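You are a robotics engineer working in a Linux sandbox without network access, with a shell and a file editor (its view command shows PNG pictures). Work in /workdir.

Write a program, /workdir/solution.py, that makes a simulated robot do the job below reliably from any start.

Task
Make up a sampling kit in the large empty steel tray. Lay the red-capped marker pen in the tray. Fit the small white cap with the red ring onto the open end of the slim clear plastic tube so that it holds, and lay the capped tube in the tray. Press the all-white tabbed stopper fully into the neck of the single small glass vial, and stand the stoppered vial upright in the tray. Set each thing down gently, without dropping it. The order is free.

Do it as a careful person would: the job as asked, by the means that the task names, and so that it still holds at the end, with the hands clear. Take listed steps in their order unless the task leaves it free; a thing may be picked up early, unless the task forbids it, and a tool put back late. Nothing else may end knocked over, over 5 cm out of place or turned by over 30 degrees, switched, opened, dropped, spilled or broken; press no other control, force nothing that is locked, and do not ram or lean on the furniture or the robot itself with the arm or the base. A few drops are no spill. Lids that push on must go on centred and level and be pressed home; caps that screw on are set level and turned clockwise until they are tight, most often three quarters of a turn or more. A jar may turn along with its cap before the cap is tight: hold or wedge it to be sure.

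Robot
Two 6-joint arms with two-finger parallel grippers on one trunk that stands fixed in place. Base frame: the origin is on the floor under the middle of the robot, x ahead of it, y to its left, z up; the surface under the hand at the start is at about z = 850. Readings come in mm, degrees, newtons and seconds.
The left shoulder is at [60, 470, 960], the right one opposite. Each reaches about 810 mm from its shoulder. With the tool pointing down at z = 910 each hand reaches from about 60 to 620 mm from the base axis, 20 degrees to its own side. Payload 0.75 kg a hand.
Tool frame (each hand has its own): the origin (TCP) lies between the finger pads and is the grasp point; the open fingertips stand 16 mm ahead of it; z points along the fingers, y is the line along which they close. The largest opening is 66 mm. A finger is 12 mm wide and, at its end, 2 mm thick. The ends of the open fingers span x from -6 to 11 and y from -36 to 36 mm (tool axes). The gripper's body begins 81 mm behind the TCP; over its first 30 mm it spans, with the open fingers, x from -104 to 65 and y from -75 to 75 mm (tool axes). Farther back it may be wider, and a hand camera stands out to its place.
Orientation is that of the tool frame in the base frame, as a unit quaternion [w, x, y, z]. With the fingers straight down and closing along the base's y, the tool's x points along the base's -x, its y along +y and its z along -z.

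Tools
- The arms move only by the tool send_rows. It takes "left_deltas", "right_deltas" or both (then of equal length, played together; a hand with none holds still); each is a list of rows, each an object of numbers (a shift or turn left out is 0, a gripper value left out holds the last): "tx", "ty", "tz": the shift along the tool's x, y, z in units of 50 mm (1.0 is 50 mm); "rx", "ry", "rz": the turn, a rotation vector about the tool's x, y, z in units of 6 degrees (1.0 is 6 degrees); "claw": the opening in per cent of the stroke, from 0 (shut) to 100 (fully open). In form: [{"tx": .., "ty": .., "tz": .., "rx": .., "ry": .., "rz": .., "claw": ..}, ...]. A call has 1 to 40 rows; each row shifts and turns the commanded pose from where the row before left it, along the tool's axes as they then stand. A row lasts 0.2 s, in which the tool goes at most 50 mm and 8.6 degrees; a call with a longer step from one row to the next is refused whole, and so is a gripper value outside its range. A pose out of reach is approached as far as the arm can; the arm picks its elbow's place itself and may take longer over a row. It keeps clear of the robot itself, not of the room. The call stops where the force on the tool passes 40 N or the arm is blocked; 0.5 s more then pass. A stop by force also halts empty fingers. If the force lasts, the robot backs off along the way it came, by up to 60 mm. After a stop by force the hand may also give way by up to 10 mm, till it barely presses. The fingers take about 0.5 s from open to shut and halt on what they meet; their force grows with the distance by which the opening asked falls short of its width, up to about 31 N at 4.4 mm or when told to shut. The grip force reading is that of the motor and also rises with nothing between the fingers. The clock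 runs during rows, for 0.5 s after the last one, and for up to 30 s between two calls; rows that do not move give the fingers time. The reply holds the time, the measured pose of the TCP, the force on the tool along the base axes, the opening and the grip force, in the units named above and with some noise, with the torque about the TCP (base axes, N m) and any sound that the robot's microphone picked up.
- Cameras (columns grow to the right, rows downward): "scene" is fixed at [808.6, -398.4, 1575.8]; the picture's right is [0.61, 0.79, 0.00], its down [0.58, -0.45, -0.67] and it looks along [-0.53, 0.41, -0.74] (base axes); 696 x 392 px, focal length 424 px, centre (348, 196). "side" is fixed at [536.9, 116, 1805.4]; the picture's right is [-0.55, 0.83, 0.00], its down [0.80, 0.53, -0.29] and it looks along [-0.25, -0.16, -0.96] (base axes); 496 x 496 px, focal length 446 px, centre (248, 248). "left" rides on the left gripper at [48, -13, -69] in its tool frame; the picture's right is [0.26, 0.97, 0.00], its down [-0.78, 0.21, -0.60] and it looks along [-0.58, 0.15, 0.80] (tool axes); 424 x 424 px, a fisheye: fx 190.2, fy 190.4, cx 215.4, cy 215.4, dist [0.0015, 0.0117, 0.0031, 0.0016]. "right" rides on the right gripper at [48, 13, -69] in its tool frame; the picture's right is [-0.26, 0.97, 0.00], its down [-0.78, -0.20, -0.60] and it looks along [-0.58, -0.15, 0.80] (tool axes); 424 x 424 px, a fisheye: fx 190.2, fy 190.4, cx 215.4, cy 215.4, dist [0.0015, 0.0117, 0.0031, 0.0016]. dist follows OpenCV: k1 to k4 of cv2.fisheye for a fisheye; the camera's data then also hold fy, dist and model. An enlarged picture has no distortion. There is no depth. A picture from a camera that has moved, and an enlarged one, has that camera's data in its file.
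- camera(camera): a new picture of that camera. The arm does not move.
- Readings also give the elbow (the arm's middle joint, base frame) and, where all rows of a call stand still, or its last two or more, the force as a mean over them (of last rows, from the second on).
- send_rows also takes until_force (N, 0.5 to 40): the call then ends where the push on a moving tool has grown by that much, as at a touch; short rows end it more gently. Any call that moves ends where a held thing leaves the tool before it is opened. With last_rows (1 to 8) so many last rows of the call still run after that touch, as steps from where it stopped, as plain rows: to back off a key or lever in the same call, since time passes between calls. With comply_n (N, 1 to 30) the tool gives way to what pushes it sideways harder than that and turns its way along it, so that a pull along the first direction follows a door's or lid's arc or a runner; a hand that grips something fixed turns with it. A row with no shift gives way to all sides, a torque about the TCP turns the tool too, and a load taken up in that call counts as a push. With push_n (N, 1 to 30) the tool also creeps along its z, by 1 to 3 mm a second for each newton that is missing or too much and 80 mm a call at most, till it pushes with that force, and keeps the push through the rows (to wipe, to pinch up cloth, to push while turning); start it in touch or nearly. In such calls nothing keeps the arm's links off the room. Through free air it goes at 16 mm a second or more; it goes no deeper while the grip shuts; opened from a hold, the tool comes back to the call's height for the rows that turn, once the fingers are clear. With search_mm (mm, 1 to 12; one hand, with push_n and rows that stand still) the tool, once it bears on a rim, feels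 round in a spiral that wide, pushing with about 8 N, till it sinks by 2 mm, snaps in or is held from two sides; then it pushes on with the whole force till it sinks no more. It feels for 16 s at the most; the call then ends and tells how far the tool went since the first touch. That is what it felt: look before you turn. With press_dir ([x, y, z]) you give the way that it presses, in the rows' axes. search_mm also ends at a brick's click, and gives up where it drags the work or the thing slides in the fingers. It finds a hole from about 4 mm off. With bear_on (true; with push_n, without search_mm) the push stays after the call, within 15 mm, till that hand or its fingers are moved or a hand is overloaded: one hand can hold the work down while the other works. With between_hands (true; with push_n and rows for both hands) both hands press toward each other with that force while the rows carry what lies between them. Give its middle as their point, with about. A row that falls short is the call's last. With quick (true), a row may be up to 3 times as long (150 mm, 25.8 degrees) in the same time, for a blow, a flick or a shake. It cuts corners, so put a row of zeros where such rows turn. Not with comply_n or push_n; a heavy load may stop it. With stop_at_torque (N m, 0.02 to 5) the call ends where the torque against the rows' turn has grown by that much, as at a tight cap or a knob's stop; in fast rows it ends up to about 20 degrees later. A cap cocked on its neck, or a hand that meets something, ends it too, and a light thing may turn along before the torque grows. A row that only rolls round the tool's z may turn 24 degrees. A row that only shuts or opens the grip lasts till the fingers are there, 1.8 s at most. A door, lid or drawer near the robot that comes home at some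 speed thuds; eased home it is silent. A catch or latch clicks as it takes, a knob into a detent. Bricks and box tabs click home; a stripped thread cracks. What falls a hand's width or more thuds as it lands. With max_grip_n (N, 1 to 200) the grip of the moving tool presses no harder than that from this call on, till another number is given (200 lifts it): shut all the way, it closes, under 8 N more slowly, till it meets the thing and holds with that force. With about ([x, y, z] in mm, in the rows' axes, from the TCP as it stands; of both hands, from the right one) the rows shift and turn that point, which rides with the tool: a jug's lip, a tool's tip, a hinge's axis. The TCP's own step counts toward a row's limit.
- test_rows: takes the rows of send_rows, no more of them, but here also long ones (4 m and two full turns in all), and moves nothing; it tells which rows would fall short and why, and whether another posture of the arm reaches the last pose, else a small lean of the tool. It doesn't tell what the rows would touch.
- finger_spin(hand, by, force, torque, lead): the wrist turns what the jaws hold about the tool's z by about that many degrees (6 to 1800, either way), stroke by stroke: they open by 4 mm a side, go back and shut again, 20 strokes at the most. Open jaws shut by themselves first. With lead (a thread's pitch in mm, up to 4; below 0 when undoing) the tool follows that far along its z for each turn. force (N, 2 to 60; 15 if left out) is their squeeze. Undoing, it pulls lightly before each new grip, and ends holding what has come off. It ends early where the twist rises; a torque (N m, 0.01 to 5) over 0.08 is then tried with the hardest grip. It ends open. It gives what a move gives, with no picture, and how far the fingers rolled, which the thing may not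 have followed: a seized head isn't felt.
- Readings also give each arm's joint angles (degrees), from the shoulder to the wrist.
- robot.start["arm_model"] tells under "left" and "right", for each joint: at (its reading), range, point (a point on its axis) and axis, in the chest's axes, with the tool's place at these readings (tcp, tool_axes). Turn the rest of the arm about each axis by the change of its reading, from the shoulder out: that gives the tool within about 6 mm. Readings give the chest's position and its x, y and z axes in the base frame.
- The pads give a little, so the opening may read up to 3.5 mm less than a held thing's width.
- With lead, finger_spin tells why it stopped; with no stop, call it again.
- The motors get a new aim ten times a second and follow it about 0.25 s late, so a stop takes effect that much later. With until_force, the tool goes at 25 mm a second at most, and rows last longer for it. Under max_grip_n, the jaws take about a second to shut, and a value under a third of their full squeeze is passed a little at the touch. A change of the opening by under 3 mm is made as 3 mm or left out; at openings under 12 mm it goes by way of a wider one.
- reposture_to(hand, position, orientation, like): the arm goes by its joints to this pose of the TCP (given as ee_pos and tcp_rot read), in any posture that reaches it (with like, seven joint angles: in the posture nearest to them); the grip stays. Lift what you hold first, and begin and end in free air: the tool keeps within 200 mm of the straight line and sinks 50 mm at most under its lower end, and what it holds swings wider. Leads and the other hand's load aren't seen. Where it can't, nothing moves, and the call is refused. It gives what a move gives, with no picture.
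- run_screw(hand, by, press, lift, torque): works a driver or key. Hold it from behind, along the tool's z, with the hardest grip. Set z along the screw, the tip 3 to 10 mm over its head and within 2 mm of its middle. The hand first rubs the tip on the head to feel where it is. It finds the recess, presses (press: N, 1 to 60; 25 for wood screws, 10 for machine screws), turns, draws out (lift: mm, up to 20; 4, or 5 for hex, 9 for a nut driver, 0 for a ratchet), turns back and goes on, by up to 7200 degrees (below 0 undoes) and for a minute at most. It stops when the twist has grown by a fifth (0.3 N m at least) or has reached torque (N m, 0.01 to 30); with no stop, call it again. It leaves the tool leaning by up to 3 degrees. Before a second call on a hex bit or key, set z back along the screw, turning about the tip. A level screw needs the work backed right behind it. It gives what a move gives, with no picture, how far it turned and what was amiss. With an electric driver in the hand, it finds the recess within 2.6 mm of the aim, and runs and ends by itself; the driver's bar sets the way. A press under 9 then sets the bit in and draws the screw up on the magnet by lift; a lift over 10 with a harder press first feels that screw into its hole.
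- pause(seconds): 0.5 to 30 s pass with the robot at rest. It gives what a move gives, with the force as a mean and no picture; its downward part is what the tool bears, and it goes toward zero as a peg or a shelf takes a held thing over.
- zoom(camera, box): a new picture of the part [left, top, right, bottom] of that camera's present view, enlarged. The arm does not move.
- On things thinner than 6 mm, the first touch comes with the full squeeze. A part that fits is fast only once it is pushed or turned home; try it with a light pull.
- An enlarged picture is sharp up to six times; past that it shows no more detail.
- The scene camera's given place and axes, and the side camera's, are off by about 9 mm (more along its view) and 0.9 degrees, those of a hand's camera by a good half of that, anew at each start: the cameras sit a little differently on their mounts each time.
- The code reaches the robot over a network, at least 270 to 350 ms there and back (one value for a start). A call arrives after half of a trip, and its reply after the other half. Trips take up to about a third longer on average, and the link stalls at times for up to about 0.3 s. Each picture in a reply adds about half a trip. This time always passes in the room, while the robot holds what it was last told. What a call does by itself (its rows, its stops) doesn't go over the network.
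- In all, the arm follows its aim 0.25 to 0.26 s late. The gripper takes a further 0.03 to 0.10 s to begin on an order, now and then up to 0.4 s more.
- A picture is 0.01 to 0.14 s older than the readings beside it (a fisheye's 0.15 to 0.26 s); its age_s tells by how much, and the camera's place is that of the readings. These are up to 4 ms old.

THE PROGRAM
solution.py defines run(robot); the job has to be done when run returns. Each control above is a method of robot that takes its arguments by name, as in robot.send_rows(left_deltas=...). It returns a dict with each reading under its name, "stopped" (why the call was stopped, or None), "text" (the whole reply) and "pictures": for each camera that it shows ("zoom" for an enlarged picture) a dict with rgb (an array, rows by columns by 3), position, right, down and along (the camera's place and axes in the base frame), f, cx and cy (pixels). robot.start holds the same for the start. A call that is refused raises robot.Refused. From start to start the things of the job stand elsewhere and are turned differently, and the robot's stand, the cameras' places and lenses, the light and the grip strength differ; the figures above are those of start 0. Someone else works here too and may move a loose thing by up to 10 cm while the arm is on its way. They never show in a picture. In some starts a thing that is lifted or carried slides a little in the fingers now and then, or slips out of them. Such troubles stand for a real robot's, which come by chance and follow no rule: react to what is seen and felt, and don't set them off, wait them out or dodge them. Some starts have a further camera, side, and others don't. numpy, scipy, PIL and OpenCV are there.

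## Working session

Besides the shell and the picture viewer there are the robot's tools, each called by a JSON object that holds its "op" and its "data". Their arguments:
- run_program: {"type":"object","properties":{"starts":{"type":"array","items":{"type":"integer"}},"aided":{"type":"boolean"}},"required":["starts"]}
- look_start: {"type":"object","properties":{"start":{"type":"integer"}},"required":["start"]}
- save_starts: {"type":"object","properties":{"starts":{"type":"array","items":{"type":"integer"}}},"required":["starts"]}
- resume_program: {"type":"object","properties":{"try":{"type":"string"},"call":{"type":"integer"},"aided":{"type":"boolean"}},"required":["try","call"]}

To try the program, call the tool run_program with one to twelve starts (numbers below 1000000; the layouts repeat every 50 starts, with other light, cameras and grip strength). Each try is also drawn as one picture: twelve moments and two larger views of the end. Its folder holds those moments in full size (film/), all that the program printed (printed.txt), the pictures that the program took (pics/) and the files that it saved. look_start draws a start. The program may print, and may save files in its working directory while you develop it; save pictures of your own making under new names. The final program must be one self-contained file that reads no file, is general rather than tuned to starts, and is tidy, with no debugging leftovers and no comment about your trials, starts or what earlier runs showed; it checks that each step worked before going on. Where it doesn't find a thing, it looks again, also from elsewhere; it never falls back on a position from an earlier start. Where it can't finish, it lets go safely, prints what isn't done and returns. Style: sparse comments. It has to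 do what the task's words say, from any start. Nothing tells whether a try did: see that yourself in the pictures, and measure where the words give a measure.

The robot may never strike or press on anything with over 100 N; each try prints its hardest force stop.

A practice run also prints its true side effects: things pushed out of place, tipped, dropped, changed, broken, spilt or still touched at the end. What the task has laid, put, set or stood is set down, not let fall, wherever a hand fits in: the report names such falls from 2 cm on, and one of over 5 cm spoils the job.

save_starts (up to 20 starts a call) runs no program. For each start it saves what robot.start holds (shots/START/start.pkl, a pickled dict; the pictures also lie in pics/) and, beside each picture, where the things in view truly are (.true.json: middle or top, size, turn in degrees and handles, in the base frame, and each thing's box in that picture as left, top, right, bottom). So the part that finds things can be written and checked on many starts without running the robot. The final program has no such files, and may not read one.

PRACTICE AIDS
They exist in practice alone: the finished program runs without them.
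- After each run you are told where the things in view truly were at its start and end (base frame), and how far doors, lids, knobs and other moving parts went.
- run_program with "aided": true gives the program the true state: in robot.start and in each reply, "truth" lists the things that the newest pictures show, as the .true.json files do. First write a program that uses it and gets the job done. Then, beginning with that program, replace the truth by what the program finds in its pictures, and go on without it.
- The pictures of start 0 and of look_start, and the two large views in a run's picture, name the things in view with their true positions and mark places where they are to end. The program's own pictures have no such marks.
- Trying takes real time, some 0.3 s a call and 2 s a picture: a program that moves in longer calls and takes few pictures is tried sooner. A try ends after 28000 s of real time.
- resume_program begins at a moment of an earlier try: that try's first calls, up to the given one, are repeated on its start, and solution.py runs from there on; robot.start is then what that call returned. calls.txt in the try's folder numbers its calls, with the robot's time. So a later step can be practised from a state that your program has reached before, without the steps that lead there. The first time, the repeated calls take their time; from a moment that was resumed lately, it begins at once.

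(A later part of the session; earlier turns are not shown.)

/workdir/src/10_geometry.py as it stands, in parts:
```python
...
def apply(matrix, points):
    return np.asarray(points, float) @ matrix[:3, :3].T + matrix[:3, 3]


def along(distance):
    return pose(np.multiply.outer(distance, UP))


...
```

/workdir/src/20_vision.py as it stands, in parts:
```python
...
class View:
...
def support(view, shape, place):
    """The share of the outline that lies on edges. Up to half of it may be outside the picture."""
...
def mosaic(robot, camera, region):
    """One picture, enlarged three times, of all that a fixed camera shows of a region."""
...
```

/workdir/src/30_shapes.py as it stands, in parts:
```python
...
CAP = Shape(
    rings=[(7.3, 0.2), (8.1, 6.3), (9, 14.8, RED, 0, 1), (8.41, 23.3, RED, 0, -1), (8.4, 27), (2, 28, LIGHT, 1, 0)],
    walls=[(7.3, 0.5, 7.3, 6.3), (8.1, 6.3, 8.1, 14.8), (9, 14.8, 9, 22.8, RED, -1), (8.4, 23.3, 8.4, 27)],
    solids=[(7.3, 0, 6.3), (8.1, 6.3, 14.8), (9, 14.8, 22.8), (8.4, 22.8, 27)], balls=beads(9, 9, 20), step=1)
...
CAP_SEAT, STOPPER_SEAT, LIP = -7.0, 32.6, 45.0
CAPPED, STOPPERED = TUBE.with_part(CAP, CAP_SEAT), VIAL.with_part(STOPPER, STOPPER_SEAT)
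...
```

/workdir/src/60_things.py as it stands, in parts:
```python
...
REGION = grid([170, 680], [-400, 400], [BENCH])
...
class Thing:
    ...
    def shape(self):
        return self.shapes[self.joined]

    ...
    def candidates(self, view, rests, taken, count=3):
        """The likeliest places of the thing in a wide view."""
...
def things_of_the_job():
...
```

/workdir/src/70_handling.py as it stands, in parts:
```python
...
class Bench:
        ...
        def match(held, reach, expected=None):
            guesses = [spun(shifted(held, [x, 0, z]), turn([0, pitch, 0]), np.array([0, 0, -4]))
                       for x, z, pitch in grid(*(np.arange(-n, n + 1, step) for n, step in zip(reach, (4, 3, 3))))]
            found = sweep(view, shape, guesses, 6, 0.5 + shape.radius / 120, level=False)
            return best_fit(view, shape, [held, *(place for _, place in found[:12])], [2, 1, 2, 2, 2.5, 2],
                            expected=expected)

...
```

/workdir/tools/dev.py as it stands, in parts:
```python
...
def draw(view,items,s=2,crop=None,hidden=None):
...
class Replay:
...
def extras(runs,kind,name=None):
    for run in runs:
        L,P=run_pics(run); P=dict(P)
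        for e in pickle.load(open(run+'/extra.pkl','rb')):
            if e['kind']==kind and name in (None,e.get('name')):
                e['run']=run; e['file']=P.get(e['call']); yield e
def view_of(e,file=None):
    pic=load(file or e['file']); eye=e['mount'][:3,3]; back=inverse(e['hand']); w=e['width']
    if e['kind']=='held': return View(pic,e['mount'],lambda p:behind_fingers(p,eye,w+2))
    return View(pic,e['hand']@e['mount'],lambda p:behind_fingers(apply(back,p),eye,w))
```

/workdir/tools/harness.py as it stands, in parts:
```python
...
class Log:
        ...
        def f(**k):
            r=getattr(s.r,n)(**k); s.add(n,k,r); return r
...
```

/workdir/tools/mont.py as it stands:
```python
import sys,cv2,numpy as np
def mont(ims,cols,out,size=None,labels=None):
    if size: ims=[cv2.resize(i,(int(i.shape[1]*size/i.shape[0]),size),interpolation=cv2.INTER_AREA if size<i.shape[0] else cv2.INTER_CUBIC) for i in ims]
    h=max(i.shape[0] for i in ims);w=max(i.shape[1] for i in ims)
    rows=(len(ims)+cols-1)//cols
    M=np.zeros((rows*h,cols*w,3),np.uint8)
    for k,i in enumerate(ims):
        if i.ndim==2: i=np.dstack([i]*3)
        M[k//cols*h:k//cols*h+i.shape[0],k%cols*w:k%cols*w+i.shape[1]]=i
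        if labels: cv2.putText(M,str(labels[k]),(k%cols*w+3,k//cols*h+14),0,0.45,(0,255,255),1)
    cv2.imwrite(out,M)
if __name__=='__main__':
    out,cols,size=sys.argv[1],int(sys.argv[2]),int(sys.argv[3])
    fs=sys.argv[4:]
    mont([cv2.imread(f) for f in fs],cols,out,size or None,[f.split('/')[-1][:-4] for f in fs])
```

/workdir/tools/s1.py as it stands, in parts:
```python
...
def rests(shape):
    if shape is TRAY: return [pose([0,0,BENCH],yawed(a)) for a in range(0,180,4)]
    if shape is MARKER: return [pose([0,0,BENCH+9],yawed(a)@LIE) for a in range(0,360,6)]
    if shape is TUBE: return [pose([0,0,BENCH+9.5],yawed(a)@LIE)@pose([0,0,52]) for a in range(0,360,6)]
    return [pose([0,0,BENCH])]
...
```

{"op": "run_program", "data": {"starts": [9,10,11,12,13,14,15,16], "aided": true}}

```text
start 9: the program ran to its end; ended at 1231 s after 502 calls; force stops 0; side effects: none; picture: runs/031_start9/film.png
truly, at the start (base frame, mm): marker pen middle [454.0, 251.0, 859.0], turned -69.0 degrees; steel instrument tray top [494.0, -31.0, 851.0], turned -129.0 degrees; plastic reservoir tube middle [298.0, 122.0, 859.0], turned -91.0 degrees; white tabbed stopper middle [209.0, -145.0, 860.0], turned -74.0 degrees; vial neck top [339.0, 0.0, 882.0], turned 111.0 degrees; empty glass vial middle [339.0, 0.0, 872.0], turned 111.0 degrees; red-ringed cap middle [250.0, 0.0, 864.0], turned -90.0 degrees; steel instrument tray middle [494.0, -31.0, 861.0], turned -129.0 degrees; lab balance tare button middle [691.0, 220.0, 911.0], slid to -0.0 (shut 0.0, open 2.0)
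truly, at the end (base frame, mm): marker pen middle [468.0, -25.0, 860.0], turned -126.0 degrees; steel instrument tray top [494.0, -31.0, 851.0], turned -129.0 degrees; plastic reservoir tube middle [500.0, -49.0, 861.0], turned -34.0 degrees; white tabbed stopper middle [537.0, 21.0, 894.0], turned 1.0 degrees; vial neck top [537.0, 21.0, 884.0], turned 178.0 degrees; empty glass vial middle [537.0, 21.0, 874.0], turned 178.0 degrees; red-ringed cap middle [467.0, -98.0, 862.0], turned 147.0 degrees
truly, parts that move: lab balance tare button slides from 0 (shut) to 2 (open) mm: -0 at the start, -0 to -0 on the way, -0 at the end; lab balance side door slides from 0 (shut) to 108 (open) mm: 0 at the start, 0 to 0 on the way, 0 at the end; front carton flap turns from 0 (shut) to 180 (open) degrees: 104 at the start, 104 to 104 on the way, 104 at the end; back carton flap turns from 0 (shut) to 180 (open) degrees: 104 at the start, 104 to 104 on the way, 104 at the end; top drawer slides from 0 (shut) to 455 (open) mm: 0 at the start, 0 to 0 on the way, 0 at the end; second drawer slides from 0 (shut) to 455 (open) mm: 0 at the start, 0 to 0 on the way, 0 at the end
The kit is made up.

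start 10: the program did not end by itself; ended at 257 s after 73 calls; force stops 0; side effects: none; picture: runs/031_start10/film.png
truly, at the start (base frame, mm): marker pen middle [345.0, 169.0, 859.0], turned 166.0 degrees; steel instrument tray top [476.0, -1.0, 851.0], turned 97.0 degrees; plastic reservoir tube middle [298.0, 72.0, 859.0], turned -91.0 degrees; white tabbed stopper middle [267.0, -252.0, 860.0], turned 5.0 degrees; vial neck top [264.0, -135.0, 882.0], turned -167.0 degrees; empty glass vial middle [264.0, -135.0, 872.0], turned -167.0 degrees; red-ringed cap middle [250.0, -50.0, 864.0], turned -90.0 degrees; steel instrument tray middle [476.0, -1.0, 861.0], turned 97.0 degrees
truly, at the end (base frame, mm): marker pen middle [345.0, 169.0, 859.0], turned 166.0 degrees; steel instrument tray top [476.0, -1.0, 851.0], turned 97.0 degrees; plastic reservoir tube middle [298.0, 72.0, 859.0], turned -91.0 degrees; white tabbed stopper middle [267.0, -252.0, 860.0], turned 5.0 degrees; vial neck top [239.0, -206.0, 882.0], turned -168.0 degrees; empty glass vial middle [239.0, -206.0, 872.0], turned -168.0 degrees; red-ringed cap middle [250.0, -50.0, 864.0], turned -90.0 degrees; steel instrument tray middle [476.0, -1.0, 861.0], turned 97.0 degrees
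truly, parts that move: lab balance tare button slides from 0 (shut) to 2 (open) mm: -0 at the start, -0 to -0 on the way, -0 at the end; lab balance side door slides from 0 (shut) to 108 (open) mm: 0 at the start, 0 to 0 on the way, 0 at the end; front carton flap turns from 0 (shut) to 180 (open) degrees: 104 at the start, 104 to 104 on the way, 104 at the end; back carton flap turns from 0 (shut) to 180 (open) degrees: 104 at the start, 104 to 104 on the way, 104 at the end

start 11: the program ran to its end; ended at 1482 s after 635 calls; force stops 0; side effects: none; picture: runs/031_start11/film.png
truly, at the start (base frame, mm): marker pen middle [407.0, 242.0, 859.0], turned -128.0 degrees; steel instrument tray top [540.0, -41.0, 851.0], turned -127.0 degrees; plastic reservoir tube middle [348.0, 72.0, 859.0], turned -91.0 degrees; white tabbed stopper middle [306.0, -132.0, 860.0], turned 94.0 degrees; vial neck top [433.0, -215.0, 882.0], turned -21.0 degrees; empty glass vial middle [433.0, -215.0, 872.0], turned -21.0 degrees; red-ringed cap middle [300.0, -50.0, 864.0], turned -90.0 degrees; steel instrument tray middle [540.0, -41.0, 861.0], turned -127.0 degrees
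truly, at the end (base frame, mm): marker pen middle [508.0, -38.0, 860.0], turned -122.0 degrees; steel instrument tray top [540.0, -41.0, 851.0], turned -127.0 degrees; plastic reservoir tube middle [563.0, -45.0, 861.0], turned -37.0 degrees; white tabbed stopper middle [509.0, -120.0, 894.0], turned 108.0 degrees; vial neck top [510.0, -120.0, 884.0], turned -3.0 degrees; empty glass vial middle [510.0, -120.0, 874.0], turned -3.0 degrees
truly, parts that move: lab balance tare button slides from 0 (shut) to 2 (open) mm: -0 at the start, -0 to -0 on the way, -0 at the end; lab balance side door slides from 0 (shut) to 108 (open) mm: 0 at the start, 0 to 0 on the way, 0 at the end; front carton flap turns from 0 (shut) to 180 (open) degrees: 104 at the start, 104 to 104 on the way, 104 at the end; back carton flap turns from 0 (shut) to 180 (open) degrees: 104 at the start, 104 to 104 on the way, 104 at the end; top drawer slides from 0 (shut) to 455 (open) mm: 0 at the start, 0 to 0 on the way, 0 at the end; second drawer slides from 0 (shut) to 455 (open) mm: 0 at the start, 0 to 0 on the way, 0 at the end
Starting over: the marker is not where it was.
Starting over: the tube is not where it was.
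Starting over: the cap is not where it was.
The kit is made up.

start 12: the program ran to its end; ended at 1152 s after 476 calls; force stops 0; side effects: none; picture: runs/031_start12/film.png
truly, at the start (base frame, mm): marker pen middle [287.0, 225.0, 859.0], turned -99.0 degrees; steel instrument tray top [429.0, -113.0, 851.0], turned -118.0 degrees; plastic reservoir tube middle [348.0, 72.0, 859.0], turned -91.0 degrees; white tabbed stopper middle [261.0, -91.0, 860.0], turned 61.0 degrees; vial neck top [350.0, -285.0, 882.0], turned -68.0 degrees; empty glass vial middle [350.0, -285.0, 872.0], turned -68.0 degrees; red-ringed cap middle [300.0, -50.0, 864.0], turned -90.0 degrees; steel instrument tray middle [429.0, -113.0, 861.0], turned -118.0 degrees
truly, at the end (base frame, mm): marker pen middle [413.0, -112.0, 860.0], turned 57.0 degrees; steel instrument tray top [429.0, -113.0, 851.0], turned -118.0 degrees; plastic reservoir tube middle [453.0, -128.0, 861.0], turned -35.0 degrees; white tabbed stopper middle [480.0, -60.0, 894.0], turned -8.0 degrees; vial neck top [479.0, -60.0, 884.0], turned -62.0 degrees; empty glass vial middle [479.0, -60.0, 874.0], turned -62.0 degrees; red-ringed cap middle [419.0, -176.0, 862.0], turned 147.0 degrees; steel instrument tray middle [429.0, -113.0, 861.0], turned -118.0 degrees
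truly, parts that move: top drawer slides from 0 (shut) to 455 (open) mm: 0 at the start, 0 to 0 on the way, 0 at the end; lab balance side door slides from 0 (shut) to 108 (open) mm: 0 at the start, 0 to 0 on the way, 0 at the end; lab balance tare button slides from 0 (shut) to 2 (open) mm: -0 at the start, -0 to -0 on the way, -0 at the end; second drawer slides from 0 (shut) to 455 (open) mm: 0 at the start, 0 to 0 on the way, 0 at the end
Starting over: the marker is not where it was.
The kit is made up.

start 13: the program ran to its end; ended at 1193 s after 482 calls; force stops 0; side effects: none; picture: runs/031_start13/film.png
truly, at the start (base frame, mm): marker pen middle [395.0, 185.0, 859.0], turned 104.0 degrees; steel instrument tray top [582.0, -135.0, 851.0], turned -82.0 degrees; plastic reservoir tube middle [348.0, 72.0, 859.0], turned -91.0 degrees; white tabbed stopper middle [426.0, -164.0, 860.0], turned -27.0 degrees; vial neck top [397.0, -250.0, 882.0], turned -32.0 degrees; empty glass vial middle [397.0, -250.0, 872.0], turned -32.0 degrees; red-ringed cap middle [300.0, -50.0, 864.0], turned -90.0 degrees; steel instrument tray middle [582.0, -135.0, 861.0], turned -82.0 degrees
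truly, at the end (base frame, mm): marker pen middle [568.0, -154.0, 860.0], turned -98.0 degrees; steel instrument tray top [582.0, -135.0, 851.0], turned -82.0 degrees; plastic reservoir tube middle [615.0, -145.0, 861.0], turned -7.0 degrees; white tabbed stopper middle [542.0, -74.0, 894.0], turned -12.0 degrees; vial neck top [542.0, -74.0, 884.0], turned -11.0 degrees; empty glass vial middle [542.0, -74.0, 874.0], turned -11.0 degrees; red-ringed cap middle [607.0, -203.0, 862.0], turned 172.0 degrees
truly, parts that move: lab balance tare button slides from 0 (shut) to 2 (open) mm: -0 at the start, -0 to -0 on the way, -0 at the end; lab balance side door slides from 0 (shut) to 108 (open) mm: 0 at the start, 0 to 0 on the way, 0 at the end; front carton flap turns from 0 (shut) to 180 (open) degrees: 104 at the start, 104 to 104 on the way, 104 at the end; back carton flap turns from 0 (shut) to 180 (open) degrees: 104 at the start, 104 to 104 on the way, 104 at the end; top drawer slides from 0 (shut) to 455 (open) mm: 0 at the start, 0 to 0 on the way, 0 at the end; second drawer slides from 0 (shut) to 455 (open) mm: 0 at the start, 0 to 0 on the way, 0 at the end
The kit is made up.

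start 14: the program ran to its end; ended at 1121 s after 462 calls; force stops 0; side effects: none; picture: runs/031_start14/film.png
truly, at the start (base frame, mm): marker pen middle [387.0, 320.0, 859.0], turned 71.0 degrees; steel instrument tray top [464.0, -40.0, 851.0], turned 180.0 degrees; plastic reservoir tube middle [298.0, 122.0, 859.0], turned -91.0 degrees; white tabbed stopper middle [243.0, -99.0, 860.0], turned -99.0 degrees; vial neck top [451.0, -185.0, 882.0], turned 124.0 degrees; empty glass vial middle [451.0, -185.0, 872.0], turned 124.0 degrees; red-ringed cap middle [250.0, 0.0, 864.0], turned -90.0 degrees; steel instrument tray middle [464.0, -40.0, 861.0], turned 180.0 degrees
truly, at the end (base frame, mm): marker pen middle [462.0, -60.0, 860.0], turned 0.0 degrees; steel instrument tray top [464.0, -40.0, 851.0], turned 180.0 degrees; plastic reservoir tube middle [467.0, -27.0, 861.0], turned -93.0 degrees; white tabbed stopper middle [537.0, -10.0, 894.0], turned -155.0 degrees; vial neck top [537.0, -10.0, 884.0], turned 74.0 degrees; empty glass vial middle [537.0, -10.0, 874.0], turned 74.0 degrees
truly, parts that move: lab balance tare button slides from 0 (shut) to 2 (open) mm: -0 at the start, -0 to -0 on the way, -0 at the end; second drawer slides from 0 (shut) to 455 (open) mm: 0 at the start, 0 to 0 on the way, 0 at the end; lab balance side door slides from 0 (shut) to 108 (open) mm: 0 at the start, 0 to 0 on the way, 0 at the end; front carton flap turns from 0 (shut) to 180 (open) degrees: 104 at the start, 104 to 104 on the way, 104 at the end; back carton flap turns from 0 (shut) to 180 (open) degrees: 104 at the start, 104 to 104 on the way, 104 at the end; third drawer slides from 0 (shut) to 455 (open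) mm: 0 at the start, 0 to 0 on the way, 0 at the end
The kit is made up.

start 15: the program did not end by itself; ended at 246 s after 67 calls; force stops 0; side effects: none; picture: runs/031_start15/film.png
truly, at the start (base frame, mm): marker pen middle [457.0, 210.0, 859.0], turned -137.0 degrees; steel instrument tray top [506.0, -24.0, 851.0], turned -178.0 degrees; plastic reservoir tube middle [298.0, 72.0, 859.0], turned -91.0 degrees; white tabbed stopper middle [298.0, -59.0, 860.0], turned -20.0 degrees; vial neck top [313.0, -156.0, 882.0], turned 51.0 degrees; empty glass vial middle [313.0, -156.0, 872.0], turned 51.0 degrees; red-ringed cap middle [250.0, -50.0, 864.0], turned -90.0 degrees; steel instrument tray middle [506.0, -24.0, 861.0], turned -178.0 degrees
truly, at the end (base frame, mm): marker pen middle [457.0, 210.0, 859.0], turned -137.0 degrees; steel instrument tray top [506.0, -24.0, 851.0], turned -178.0 degrees; plastic reservoir tube middle [298.0, 72.0, 859.0], turned -91.0 degrees; white tabbed stopper middle [298.0, -59.0, 860.0], turned -20.0 degrees; vial neck top [313.0, -156.0, 882.0], turned 51.0 degrees; empty glass vial middle [313.0, -156.0, 872.0], turned 51.0 degrees; lab balance tare button middle [691.0, 170.0, 911.0], slid to -0.0 (shut 0.0, open 2.0); steel instrument tray middle [506.0, -24.0, 861.0], turned -178.0 degrees; red-ringed cap middle [250.0, -50.0, 864.0], turned -90.0 degrees; balance pan middle [812.0, 230.0, 943.0], turned -90.0 degrees; lab balance side door middle [810.0, 129.0, 1042.0], slid to 0.0 (shut 0.0, open 108.0)
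truly, parts that move: lab balance tare button slides from 0 (shut) to 2 (open) mm: -0 at the start, -0 to -0 on the way, -0 at the end; lab balance side door slides from 0 (shut) to 108 (open) mm: 0 at the start, 0 to 0 on the way, 0 at the end; front carton flap turns from 0 (shut) to 180 (open) degrees: 104 at the start, 104 to 104 on the way, 104 at the end; back carton flap turns from 0 (shut) to 180 (open) degrees: 104 at the start, 104 to 104 on the way, 104 at the end

start 16: the program did not end by itself; ended at 249 s after 74 calls; force stops 0; side effects: none; picture: runs/031_start16/film.png
truly, at the start (base frame, mm): marker pen middle [409.0, 133.0, 859.0], turned -13.0 degrees; steel instrument tray top [458.0, -15.0, 851.0], turned -92.0 degrees; plastic reservoir tube middle [298.0, 22.0, 859.0], turned -91.0 degrees; white tabbed stopper middle [301.0, -226.0, 860.0], turned -34.0 degrees; vial neck top [487.0, -230.0, 882.0], turned -56.0 degrees; empty glass vial middle [487.0, -230.0, 872.0], turned -56.0 degrees; red-ringed cap middle [250.0, -100.0, 864.0], turned -90.0 degrees; steel instrument tray middle [458.0, -15.0, 861.0], turned -92.0 degrees; top drawer middle [471.0, -20.0, 693.0], slid to 0.0 (shut 0.0, open 455.0); lab balance tare button middle [691.0, 120.0, 911.0], slid to -0.0 (shut 0.0, open 2.0)
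truly, at the end (base frame, mm): marker pen middle [409.0, 133.0, 859.0], turned -13.0 degrees; steel instrument tray top [458.0, -15.0, 851.0], turned -92.0 degrees; plastic reservoir tube middle [298.0, 22.0, 859.0], turned -91.0 degrees; white tabbed stopper middle [301.0, -226.0, 860.0], turned -34.0 degrees; vial neck top [487.0, -230.0, 882.0], turned -56.0 degrees; empty glass vial middle [487.0, -230.0, 872.0], turned -56.0 degrees; red-ringed cap middle [250.0, -100.0, 864.0], turned -90.0 degrees; steel instrument tray middle [458.0, -15.0, 861.0], turned -92.0 degrees; top drawer middle [471.0, -20.0, 693.0], slid to 0.0 (shut 0.0, open 455.0)
truly, parts that move: top drawer slides from 0 (shut) to 455 (open) mm: 0 at the start, 0 to 0 on the way, 0 at the end; lab balance tare button slides from 0 (shut) to 2 (open) mm: -0 at the start, -0 to -0 on the way, -0 at the end; lab balance side door slides from 0 (shut) to 108 (open) mm: 0 at the start, 0 to 0 on the way, 0 at the end; front carton flap turns from 0 (shut) to 180 (open) degrees: 104 at the start, 104 to 104 on the way, 104 at the end
```

```bash
cd /workdir; for s in 10 15 16; do echo == $s; ls -la runs/031_start$s | head -20; cat runs/031_start$s/printed.txt | tail -5; tail -4 runs/031_start$s/diag.txt | cut -c1-200; tail -2 runs/031_start$s/calls.txt | cut -c1-200; done; free -m; dmesg 2>/dev/null | tail -5; cat /sys/fs/cgroup/memory.max /sys/fs/cgroup/memory.events /sys/fs/cgroup/memory.peak 2>/dev/null
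```

```text
== 10
total 1292
drwxr-xr-x  4 agent agent    4096 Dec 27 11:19 .
drwxr-xr-x 66 agent agent    4096 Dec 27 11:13 ..
-rw-r--r--  1 agent agent    1346 Jan  1  1970 calls.txt
-rw-r--r--  1 agent agent     910 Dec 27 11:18 diag.txt
drwxr-xr-x  2 agent agent    4096 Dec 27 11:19 film
-rw-r--r--  1 agent agent 1218563 Jan  1  1970 film.png
drwxr-xr-x  2 agent agent    4096 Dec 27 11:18 pics
-rw-r--r--  1 agent agent       0 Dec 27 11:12 printed.txt
-rw-r--r--  1 agent agent   75303 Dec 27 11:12 solution.py
#69 t241 search vial
#72 t255 look r vial (48) 0.88 moved [-18.2 -51.4  -1.9] err [ 1.3 -0.6 -1.5] tilt 1.0/0
#73 t255 look r vial (rec:.83:.59) 0.83 moved [-0.4  0.4  0.5] err [ 0.8 -0.3 -1. ] tilt 0.3/0
#73 t255 search stopper
72 255.6 s zoom
73 257.1 s zoom
== 15
total 1336
drwxr-xr-x  4 agent agent    4096 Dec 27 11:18 .
drwxr-xr-x 66 agent agent    4096 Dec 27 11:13 ..
-rw-r--r--  1 agent agent    1239 Jan  1  1970 calls.txt
-rw-r--r--  1 agent agent     500 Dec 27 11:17 diag.txt
drwxr-xr-x  2 agent agent    4096 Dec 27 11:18 film
-rw-r--r--  1 agent agent 1263149 Jan  1  1970 film.png
drwxr-xr-x  2 agent agent    4096 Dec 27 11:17 pics
-rw-r--r--  1 agent agent       0 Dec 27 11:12 printed.txt
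-rw-r--r--  1 agent agent   75303 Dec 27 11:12 solution.py
#56 t219 search marker
#66 t243 look l marker (48) 0.85 moved [-4.1 16.  -0.9] err [ 2.6 -3.3 -0.9] tilt 90.0/0
#67 t243 look l marker (rec:.85) 0.85 moved [-0.2 -0.2  0.1] err [ 2.4 -3.5 -0.8] tilt 90.0/0
#67 t243 search cap
66 243.7 s zoom
67 245.9 s zoom
== 16
total 1220
drwxr-xr-x  4 agent agent    4096 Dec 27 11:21 .
drwxr-xr-x 66 agent agent    4096 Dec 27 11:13 ..
-rw-r--r--  1 agent agent    1344 Jan  1  1970 calls.txt
-rw-r--r--  1 agent agent     699 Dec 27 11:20 diag.txt
drwxr-xr-x  2 agent agent    4096 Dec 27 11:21 film
-rw-r--r--  1 agent agent 1145470 Jan  1  1970 film.png
drwxr-xr-x  2 agent agent    4096 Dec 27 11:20 pics
-rw-r--r--  1 agent agent       0 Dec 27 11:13 printed.txt
-rw-r--r--  1 agent agent   75303 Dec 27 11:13 solution.py
#68 t227 search cap
#73 t247 look r cap (48) 0.59 moved [-19.4   3.7  -1. ] err [-1.7  1.1 -1. ] tilt 0.1/0
#74 t247 look r cap (rec:.59) 0.59 moved [0.1 0.  0.3] err [-1.6  1.2 -0.7] tilt 0.2/0
#74 t247 search vial
73 247.3 s zoom
74 248.7 s zoom
               total        used        free      shared  buff/cache   available
Mem:            3984         343        3491          13         372        3641
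Swap:              0           0           0
```

```bash
cd /workdir; python3 tools/d.py 031_start9 031_start11 031_start12 031_start13 031_start14 | cut -c1-220
```

```text
== 031_start9
#3 t2 fingers left 0.66 [ 3.66 2.66 -0.83]
#51 t207 cal True 14 max 2.2
#82 t319 look r tube (48) 0.48 moved [ 82.3 -18.2 1. ] err [ 362.3 -397.5 1.6] tilt 88.7/89
#83 t319 look r tube (rec:.33:.30) 0.33 moved [ 0.4 -0.3 -0.8] err [ 362.7 -397.8 0.9] tilt 89.0/89
#89 t336 ['lay the marker in th #173 t521 ['cap the tube'] #198 t580 meeting left [ 344.1 -125.45 954. ] tilt 74 cam down [-52. 56. 63. -90. 49. 114.] [50. 30. 69. 0. 81. 23.]
#250 sink r 6 left 0.0 n 16
#262 t711 SOUND snap
#274 sink r 22 left 0.2 n 24
#278 t744 ['lay the tube in the  #353 t906 ['put the stopper in t #395 sink r 6 left 0.1 n 21
#397 t992 ['press the stopper ho #434 sink l 12 left 4.5 n 27
#435 t1070 ['stand the vial in th #479 t1165 [] #502 t1231 end; cpu 161
== 031_start11
#3 t2 fingers left 0.71 [ 7.58 -1.75 -8.79]
#47 t173 cal True 14 max 1.8
#82 t283 ['lay the marker in th #86 t296 look l marker (10) 0.16 moved [1. 1. 0.] err [-47.7 -27.5 -0.4] tilt 90.0/0
#86 t296 TROUBLE the marker is not where it was
#204 t554 ['cap the tube'] #230 t613 meeting left [289.29 -62.68 954. ] tilt 75 cam down [-45. 56. 61. -81. 79. 114.] [ 62. 34. 63. -2. 83. -36.]
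#285 sink r 6 left -0.0 n 18
#296 t748 SOUND snap
#307 sink r 22 left -0.3 n 22
#311 t779 ['lay the tube in the  #343 t851 look r tube (10) 0.35 moved [-7.4 -0. -2.5] err [-4.3 -0.8 -2.3] tilt 89.0/89
#343 t851 TROUBLE the tube is not where it was
#419 t1018 ['put the stopper in t #457 sink r 6 left -1.3 n 17
#459 t1092 ['press the stopper ho #487 sink r 12 left 6.1 n 20
#488 t1147 ['stand the vial in th #537 t1242 [] #556 t1286 JOINED tube False
#556 t1286 search cap
#567 t1318 look r cap (48) 0.29 moved [-61.3 8.2 1. ] err [-48.3 -1.3 3. ] tilt 0.3/89
#568 t1318 look r cap (rec:.26) 0.26 moved [-0.2 -0.2 0.7] err [-48.5 -1.5 3.7] tilt 0.1/89
#573 t1332 look r cap (48) 0.39 moved [-6.9 -0.5 -0.5] err [ -0.8 -15.7 -4. ] tilt 87.0/89
#574 t1332 look r cap (rec:.39) 0.39 moved [ 6.8 20.3 -0.5] err [ 5.9 4.6 -4.5] tilt 87.0/89
#579 t1344 look r cap (48) 0.28 moved [-11.9 -9. -3.7] err [ -1.9 -20. -1.7] tilt 180.0/89
#580 t1344 look r cap (rec:.28) 0.28 moved [-0. 0.3 -1.1] err [ -1.9 -19.7 -2.8] tilt 179.8/89
#584 t1356 look r cap (48) 0.22 moved [ 5.5 14.9 0. ] err [-317.9 -253.4 2. ] tilt 0.0/89
#585 t1356 look r cap (rec:.14) 0.14 moved [ 0. -0. -0.2] err [-317.9 -253.5 1.8] tilt 0.1/89
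#589 t1367 look r cap (48) 0.16 moved [-0.3 -1. 0.4] err [ 101.1 -237.6 -3.1] tilt 87.0/89
#590 t1367 look r cap (rec:.12) 0.12 moved [ 0.5 -0.1 -0.4] err [ 101.5 -237.7 -3.5] tilt 87.0/89
#595 t1380 look r cap (48) 0.45 moved [ 55.7 -31.9 0.1] err [-271. -302.5 2.1] tilt 180.0/89
#596 t1380 look r cap (rec:.42) 0.42 moved [0.2 0.8 0. ] err [-270.8 -301.7 2.1] tilt 180.0/89
#601 t1395 look l cap (48) 0.58 moved [ -9.4 -66.7 0.2] err [-340.2 413.2 2.2] tilt 0.0/89
#602 t1395 look l cap (rec:.50) 0.50 moved [-0.2 0.1 -0.1] err [-340.4 413.3 2.1] tilt 0.0/89
#602 t1395 ['cap the tube'] #605 t1406 look l cap (10) 0.16 moved [ 4.2 2.3 -0.5] err [-336.2 415.6 1.6] tilt 0.1/89
#605 t1406 TROUBLE the cap is not where it was
#621 t1447 look l cap (48) 0.30 moved [ 4. -41.9 -0.1] err [-336.3 371.3 2. ] tilt 0.1/89
#622 t1447 look l cap (rec:.19) 0.19 moved [-0.1 0.3 0.5] err [-336.4 371.7 2.5] tilt 0.1/89
#633 t1471 JOINED tube True
#633 t1471 [] #635 t1482 end; cpu 210
== 031_start12
#50 t188 cal True 14 max 1.6
#84 t305 ['lay the marker in th #127 t414 look r marker (10) 0.10 moved [2.5 0.2 0.1] err [-92.1 -21.2 0.1] tilt 90.0/0
#127 t414 TROUBLE the marker is not where it was
#196 t567 ['cap the tube'] #219 t620 meeting left [322.77 -81.54 954. ] tilt 74 cam down [-46. 56. 62. -83. 69. 111.] [56. 34. 62. -0. 83. 41.]
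#268 sink r 6 left 0.3 n 16
#278 t740 SOUND snap
#287 sink r 22 left 4.5 n 19
#291 t767 ['lay the tube in the  #357 t916 ['put the stopper in t #391 sink r 6 left -0.6 n 16
#393 t984 ['press the stopper ho #416 sink r 12 left 7.1 n 15
#417 t1030 ['stand the vial in th #458 t1110 [] #476 t1152 end; cpu 174
== 031_start13
#52 t203 cal True 14 max 1.2
#86 t318 ['lay the marker in th #141 t455 look r tray (96) 0.67 moved [ 1.3 -13. -0.1] err [ 3.5 -16.1 -0.6] tilt 0.1/0
#169 t508 ['cap the tube'] #197 t574 meeting left [301.91 -75.38 954. ] tilt 75 cam down [ -85. 55. 64. 84. 72. -116.] [58. 33. 64. 1. 83. 19.]
#254 sink r 6 left 0.1 n 20
#266 t719 SOUND snap
#278 sink r 22 left 2.9 n 24
#282 t752 ['lay the tube in the  #354 t926 ['put the stopper in t #392 sink r 6 left -0.2 n 16
#394 t1006 ['press the stopper ho #422 sink r 12 left 6.6 n 20
#423 t1059 ['stand the vial in th #464 t1144 [] #482 t1193 end; cpu 150
== 031_start14
#3 t2 fingers left 0.68 [0.87 4.08 3.95]
#55 t192 cal True 14 max 2.0
#89 t302 look r tube (48) 0.48 moved [52.9 1.6 -0.1] err [ 363.4 -399.3 0.5] tilt 89.1/89
#90 t302 look r tube (rec:.36:.33) 0.36 moved [-0.3 0. 0.5] err [ 363.1 -399.4 1. ] tilt 89.0/89
#96 t318 ['lay the marker in th #175 t497 ['cap the tube'] #197 t551 meeting left [283.8 -85.02 954. ] tilt 74 cam down [ -86. 55. 63. 78. 69. -113.] [ 60. 29. 70. -0. 80. -62.]
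#233 t634 look r mouth (4) 0.42 moved [ 0.2 0.3 -0.7] err [-5.6 3.1 -4.1] tilt 1.3/2
#254 t677 SOUND snap
#255 sink r 6 left -0.1 n 22
#288 sink r 22 left 0.2 n 33
#292 t751 ['lay the tube in the  #321 t818 ['put the stopper in t #359 sink r 6 left -2.4 n 17
#361 t902 ['press the stopper ho #394 sink r 12 left 5.4 n 25
#395 t966 ['stand the vial in th #440 t1062 [] #462 t1121 end; cpu 145
```

```bash
cd /workdir/tools; cat > m1.py <<'EOF'
from dev import *
import resource
rss=lambda:resource.getrusage(resource.RUSAGE_SELF).ru_maxrss//1024
r=Replay('../runs/031_start9'); t0=time.time()
v=View(mosaic(r,'scene',REGION)); print(v.size,rss())
for t in things_of_the_job():
    c=t.candidates(v,t.rests[:1],[(300,0,860,10)]); print(t.name,rss(),'%.0fs'%(time.time()-t0),[apply(p,t.shape.middle).round()[:2] for p in c])
EOF
python3 m1.py; cat > t15.py <<'EOF'
from dev import *
run='../runs/031_start11'
E=[e for e in extras([run],'look') if e['call'] in (343,556,633,574,602,596)]
ims=[]
for e in E:
    v=view_of(e); S=globals()[e['shape']] if e['name']!='tube' else CAPPED
    print(e['call'],e['shape'],e['score'],e['args'])
    if e['name']=='tube':
        t=things_of_the_job()[-1]; t.place=e['prior']; F=[t.match(v,s,t.place,8) for s in t.shapes]; print([(f[0],support(v,CAP,f[1]@along(CAP_SEAT))) for f in F]); e['place']=F[1][1]
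    ims.append(cv2.resize(draw(v,[(S,e['place'])],s=1.6),(660,660)))
cv2.imwrite('../v/a.png',np.vstack([np.hstack(ims[i:i+3]) for i in range(0,len(ims),3)]))
EOF
python3 t15.py
```

```text
[1164  801] 198
tray 299 7s [array([463.,  -9.]), array([443., -33.]), array([227., 249.])]
marker 299 10s [array([425., 268.]), array([411., 305.]), array([432., 249.])]
cap 1007 12s [array([214.,  20.]), array([ 177., -120.]), array([295.,  13.])]
vial 1013 13s [array([304.,  19.]), array([231.,  28.]), array([ 189., -111.])]
stopper 1015 13s [array([207.,  16.]), array([ 170., -125.]), array([410., 330.])]
tube 1015 15s [array([417., 290.]), array([ 584., -260.]), array([ 407., -100.])]
343 CAPPED 0.34966741884846997 (10,)
[(0.2725251233307969, 0.16261401754689422), (0.34855050996059234, 0.3964683235960189)]
556 TUBE 0.578771825234844 ('rec',)
[(0.578771825234844, 0.4008992431173686), (0.49144997888802194, 0.4040287368943931)]
574 CAP 0.38634725792784963 ('rec',)
596 CAP 0.4164877565170594 ('rec',)
602 CAP 0.5028393029370625 ('rec',)
633 CAPPED 0.6542061874119846 ('rec',)
[(0.6301749550055925, 0.55687108238007), (0.6542061874119846, 0.5746290941673295)]
```

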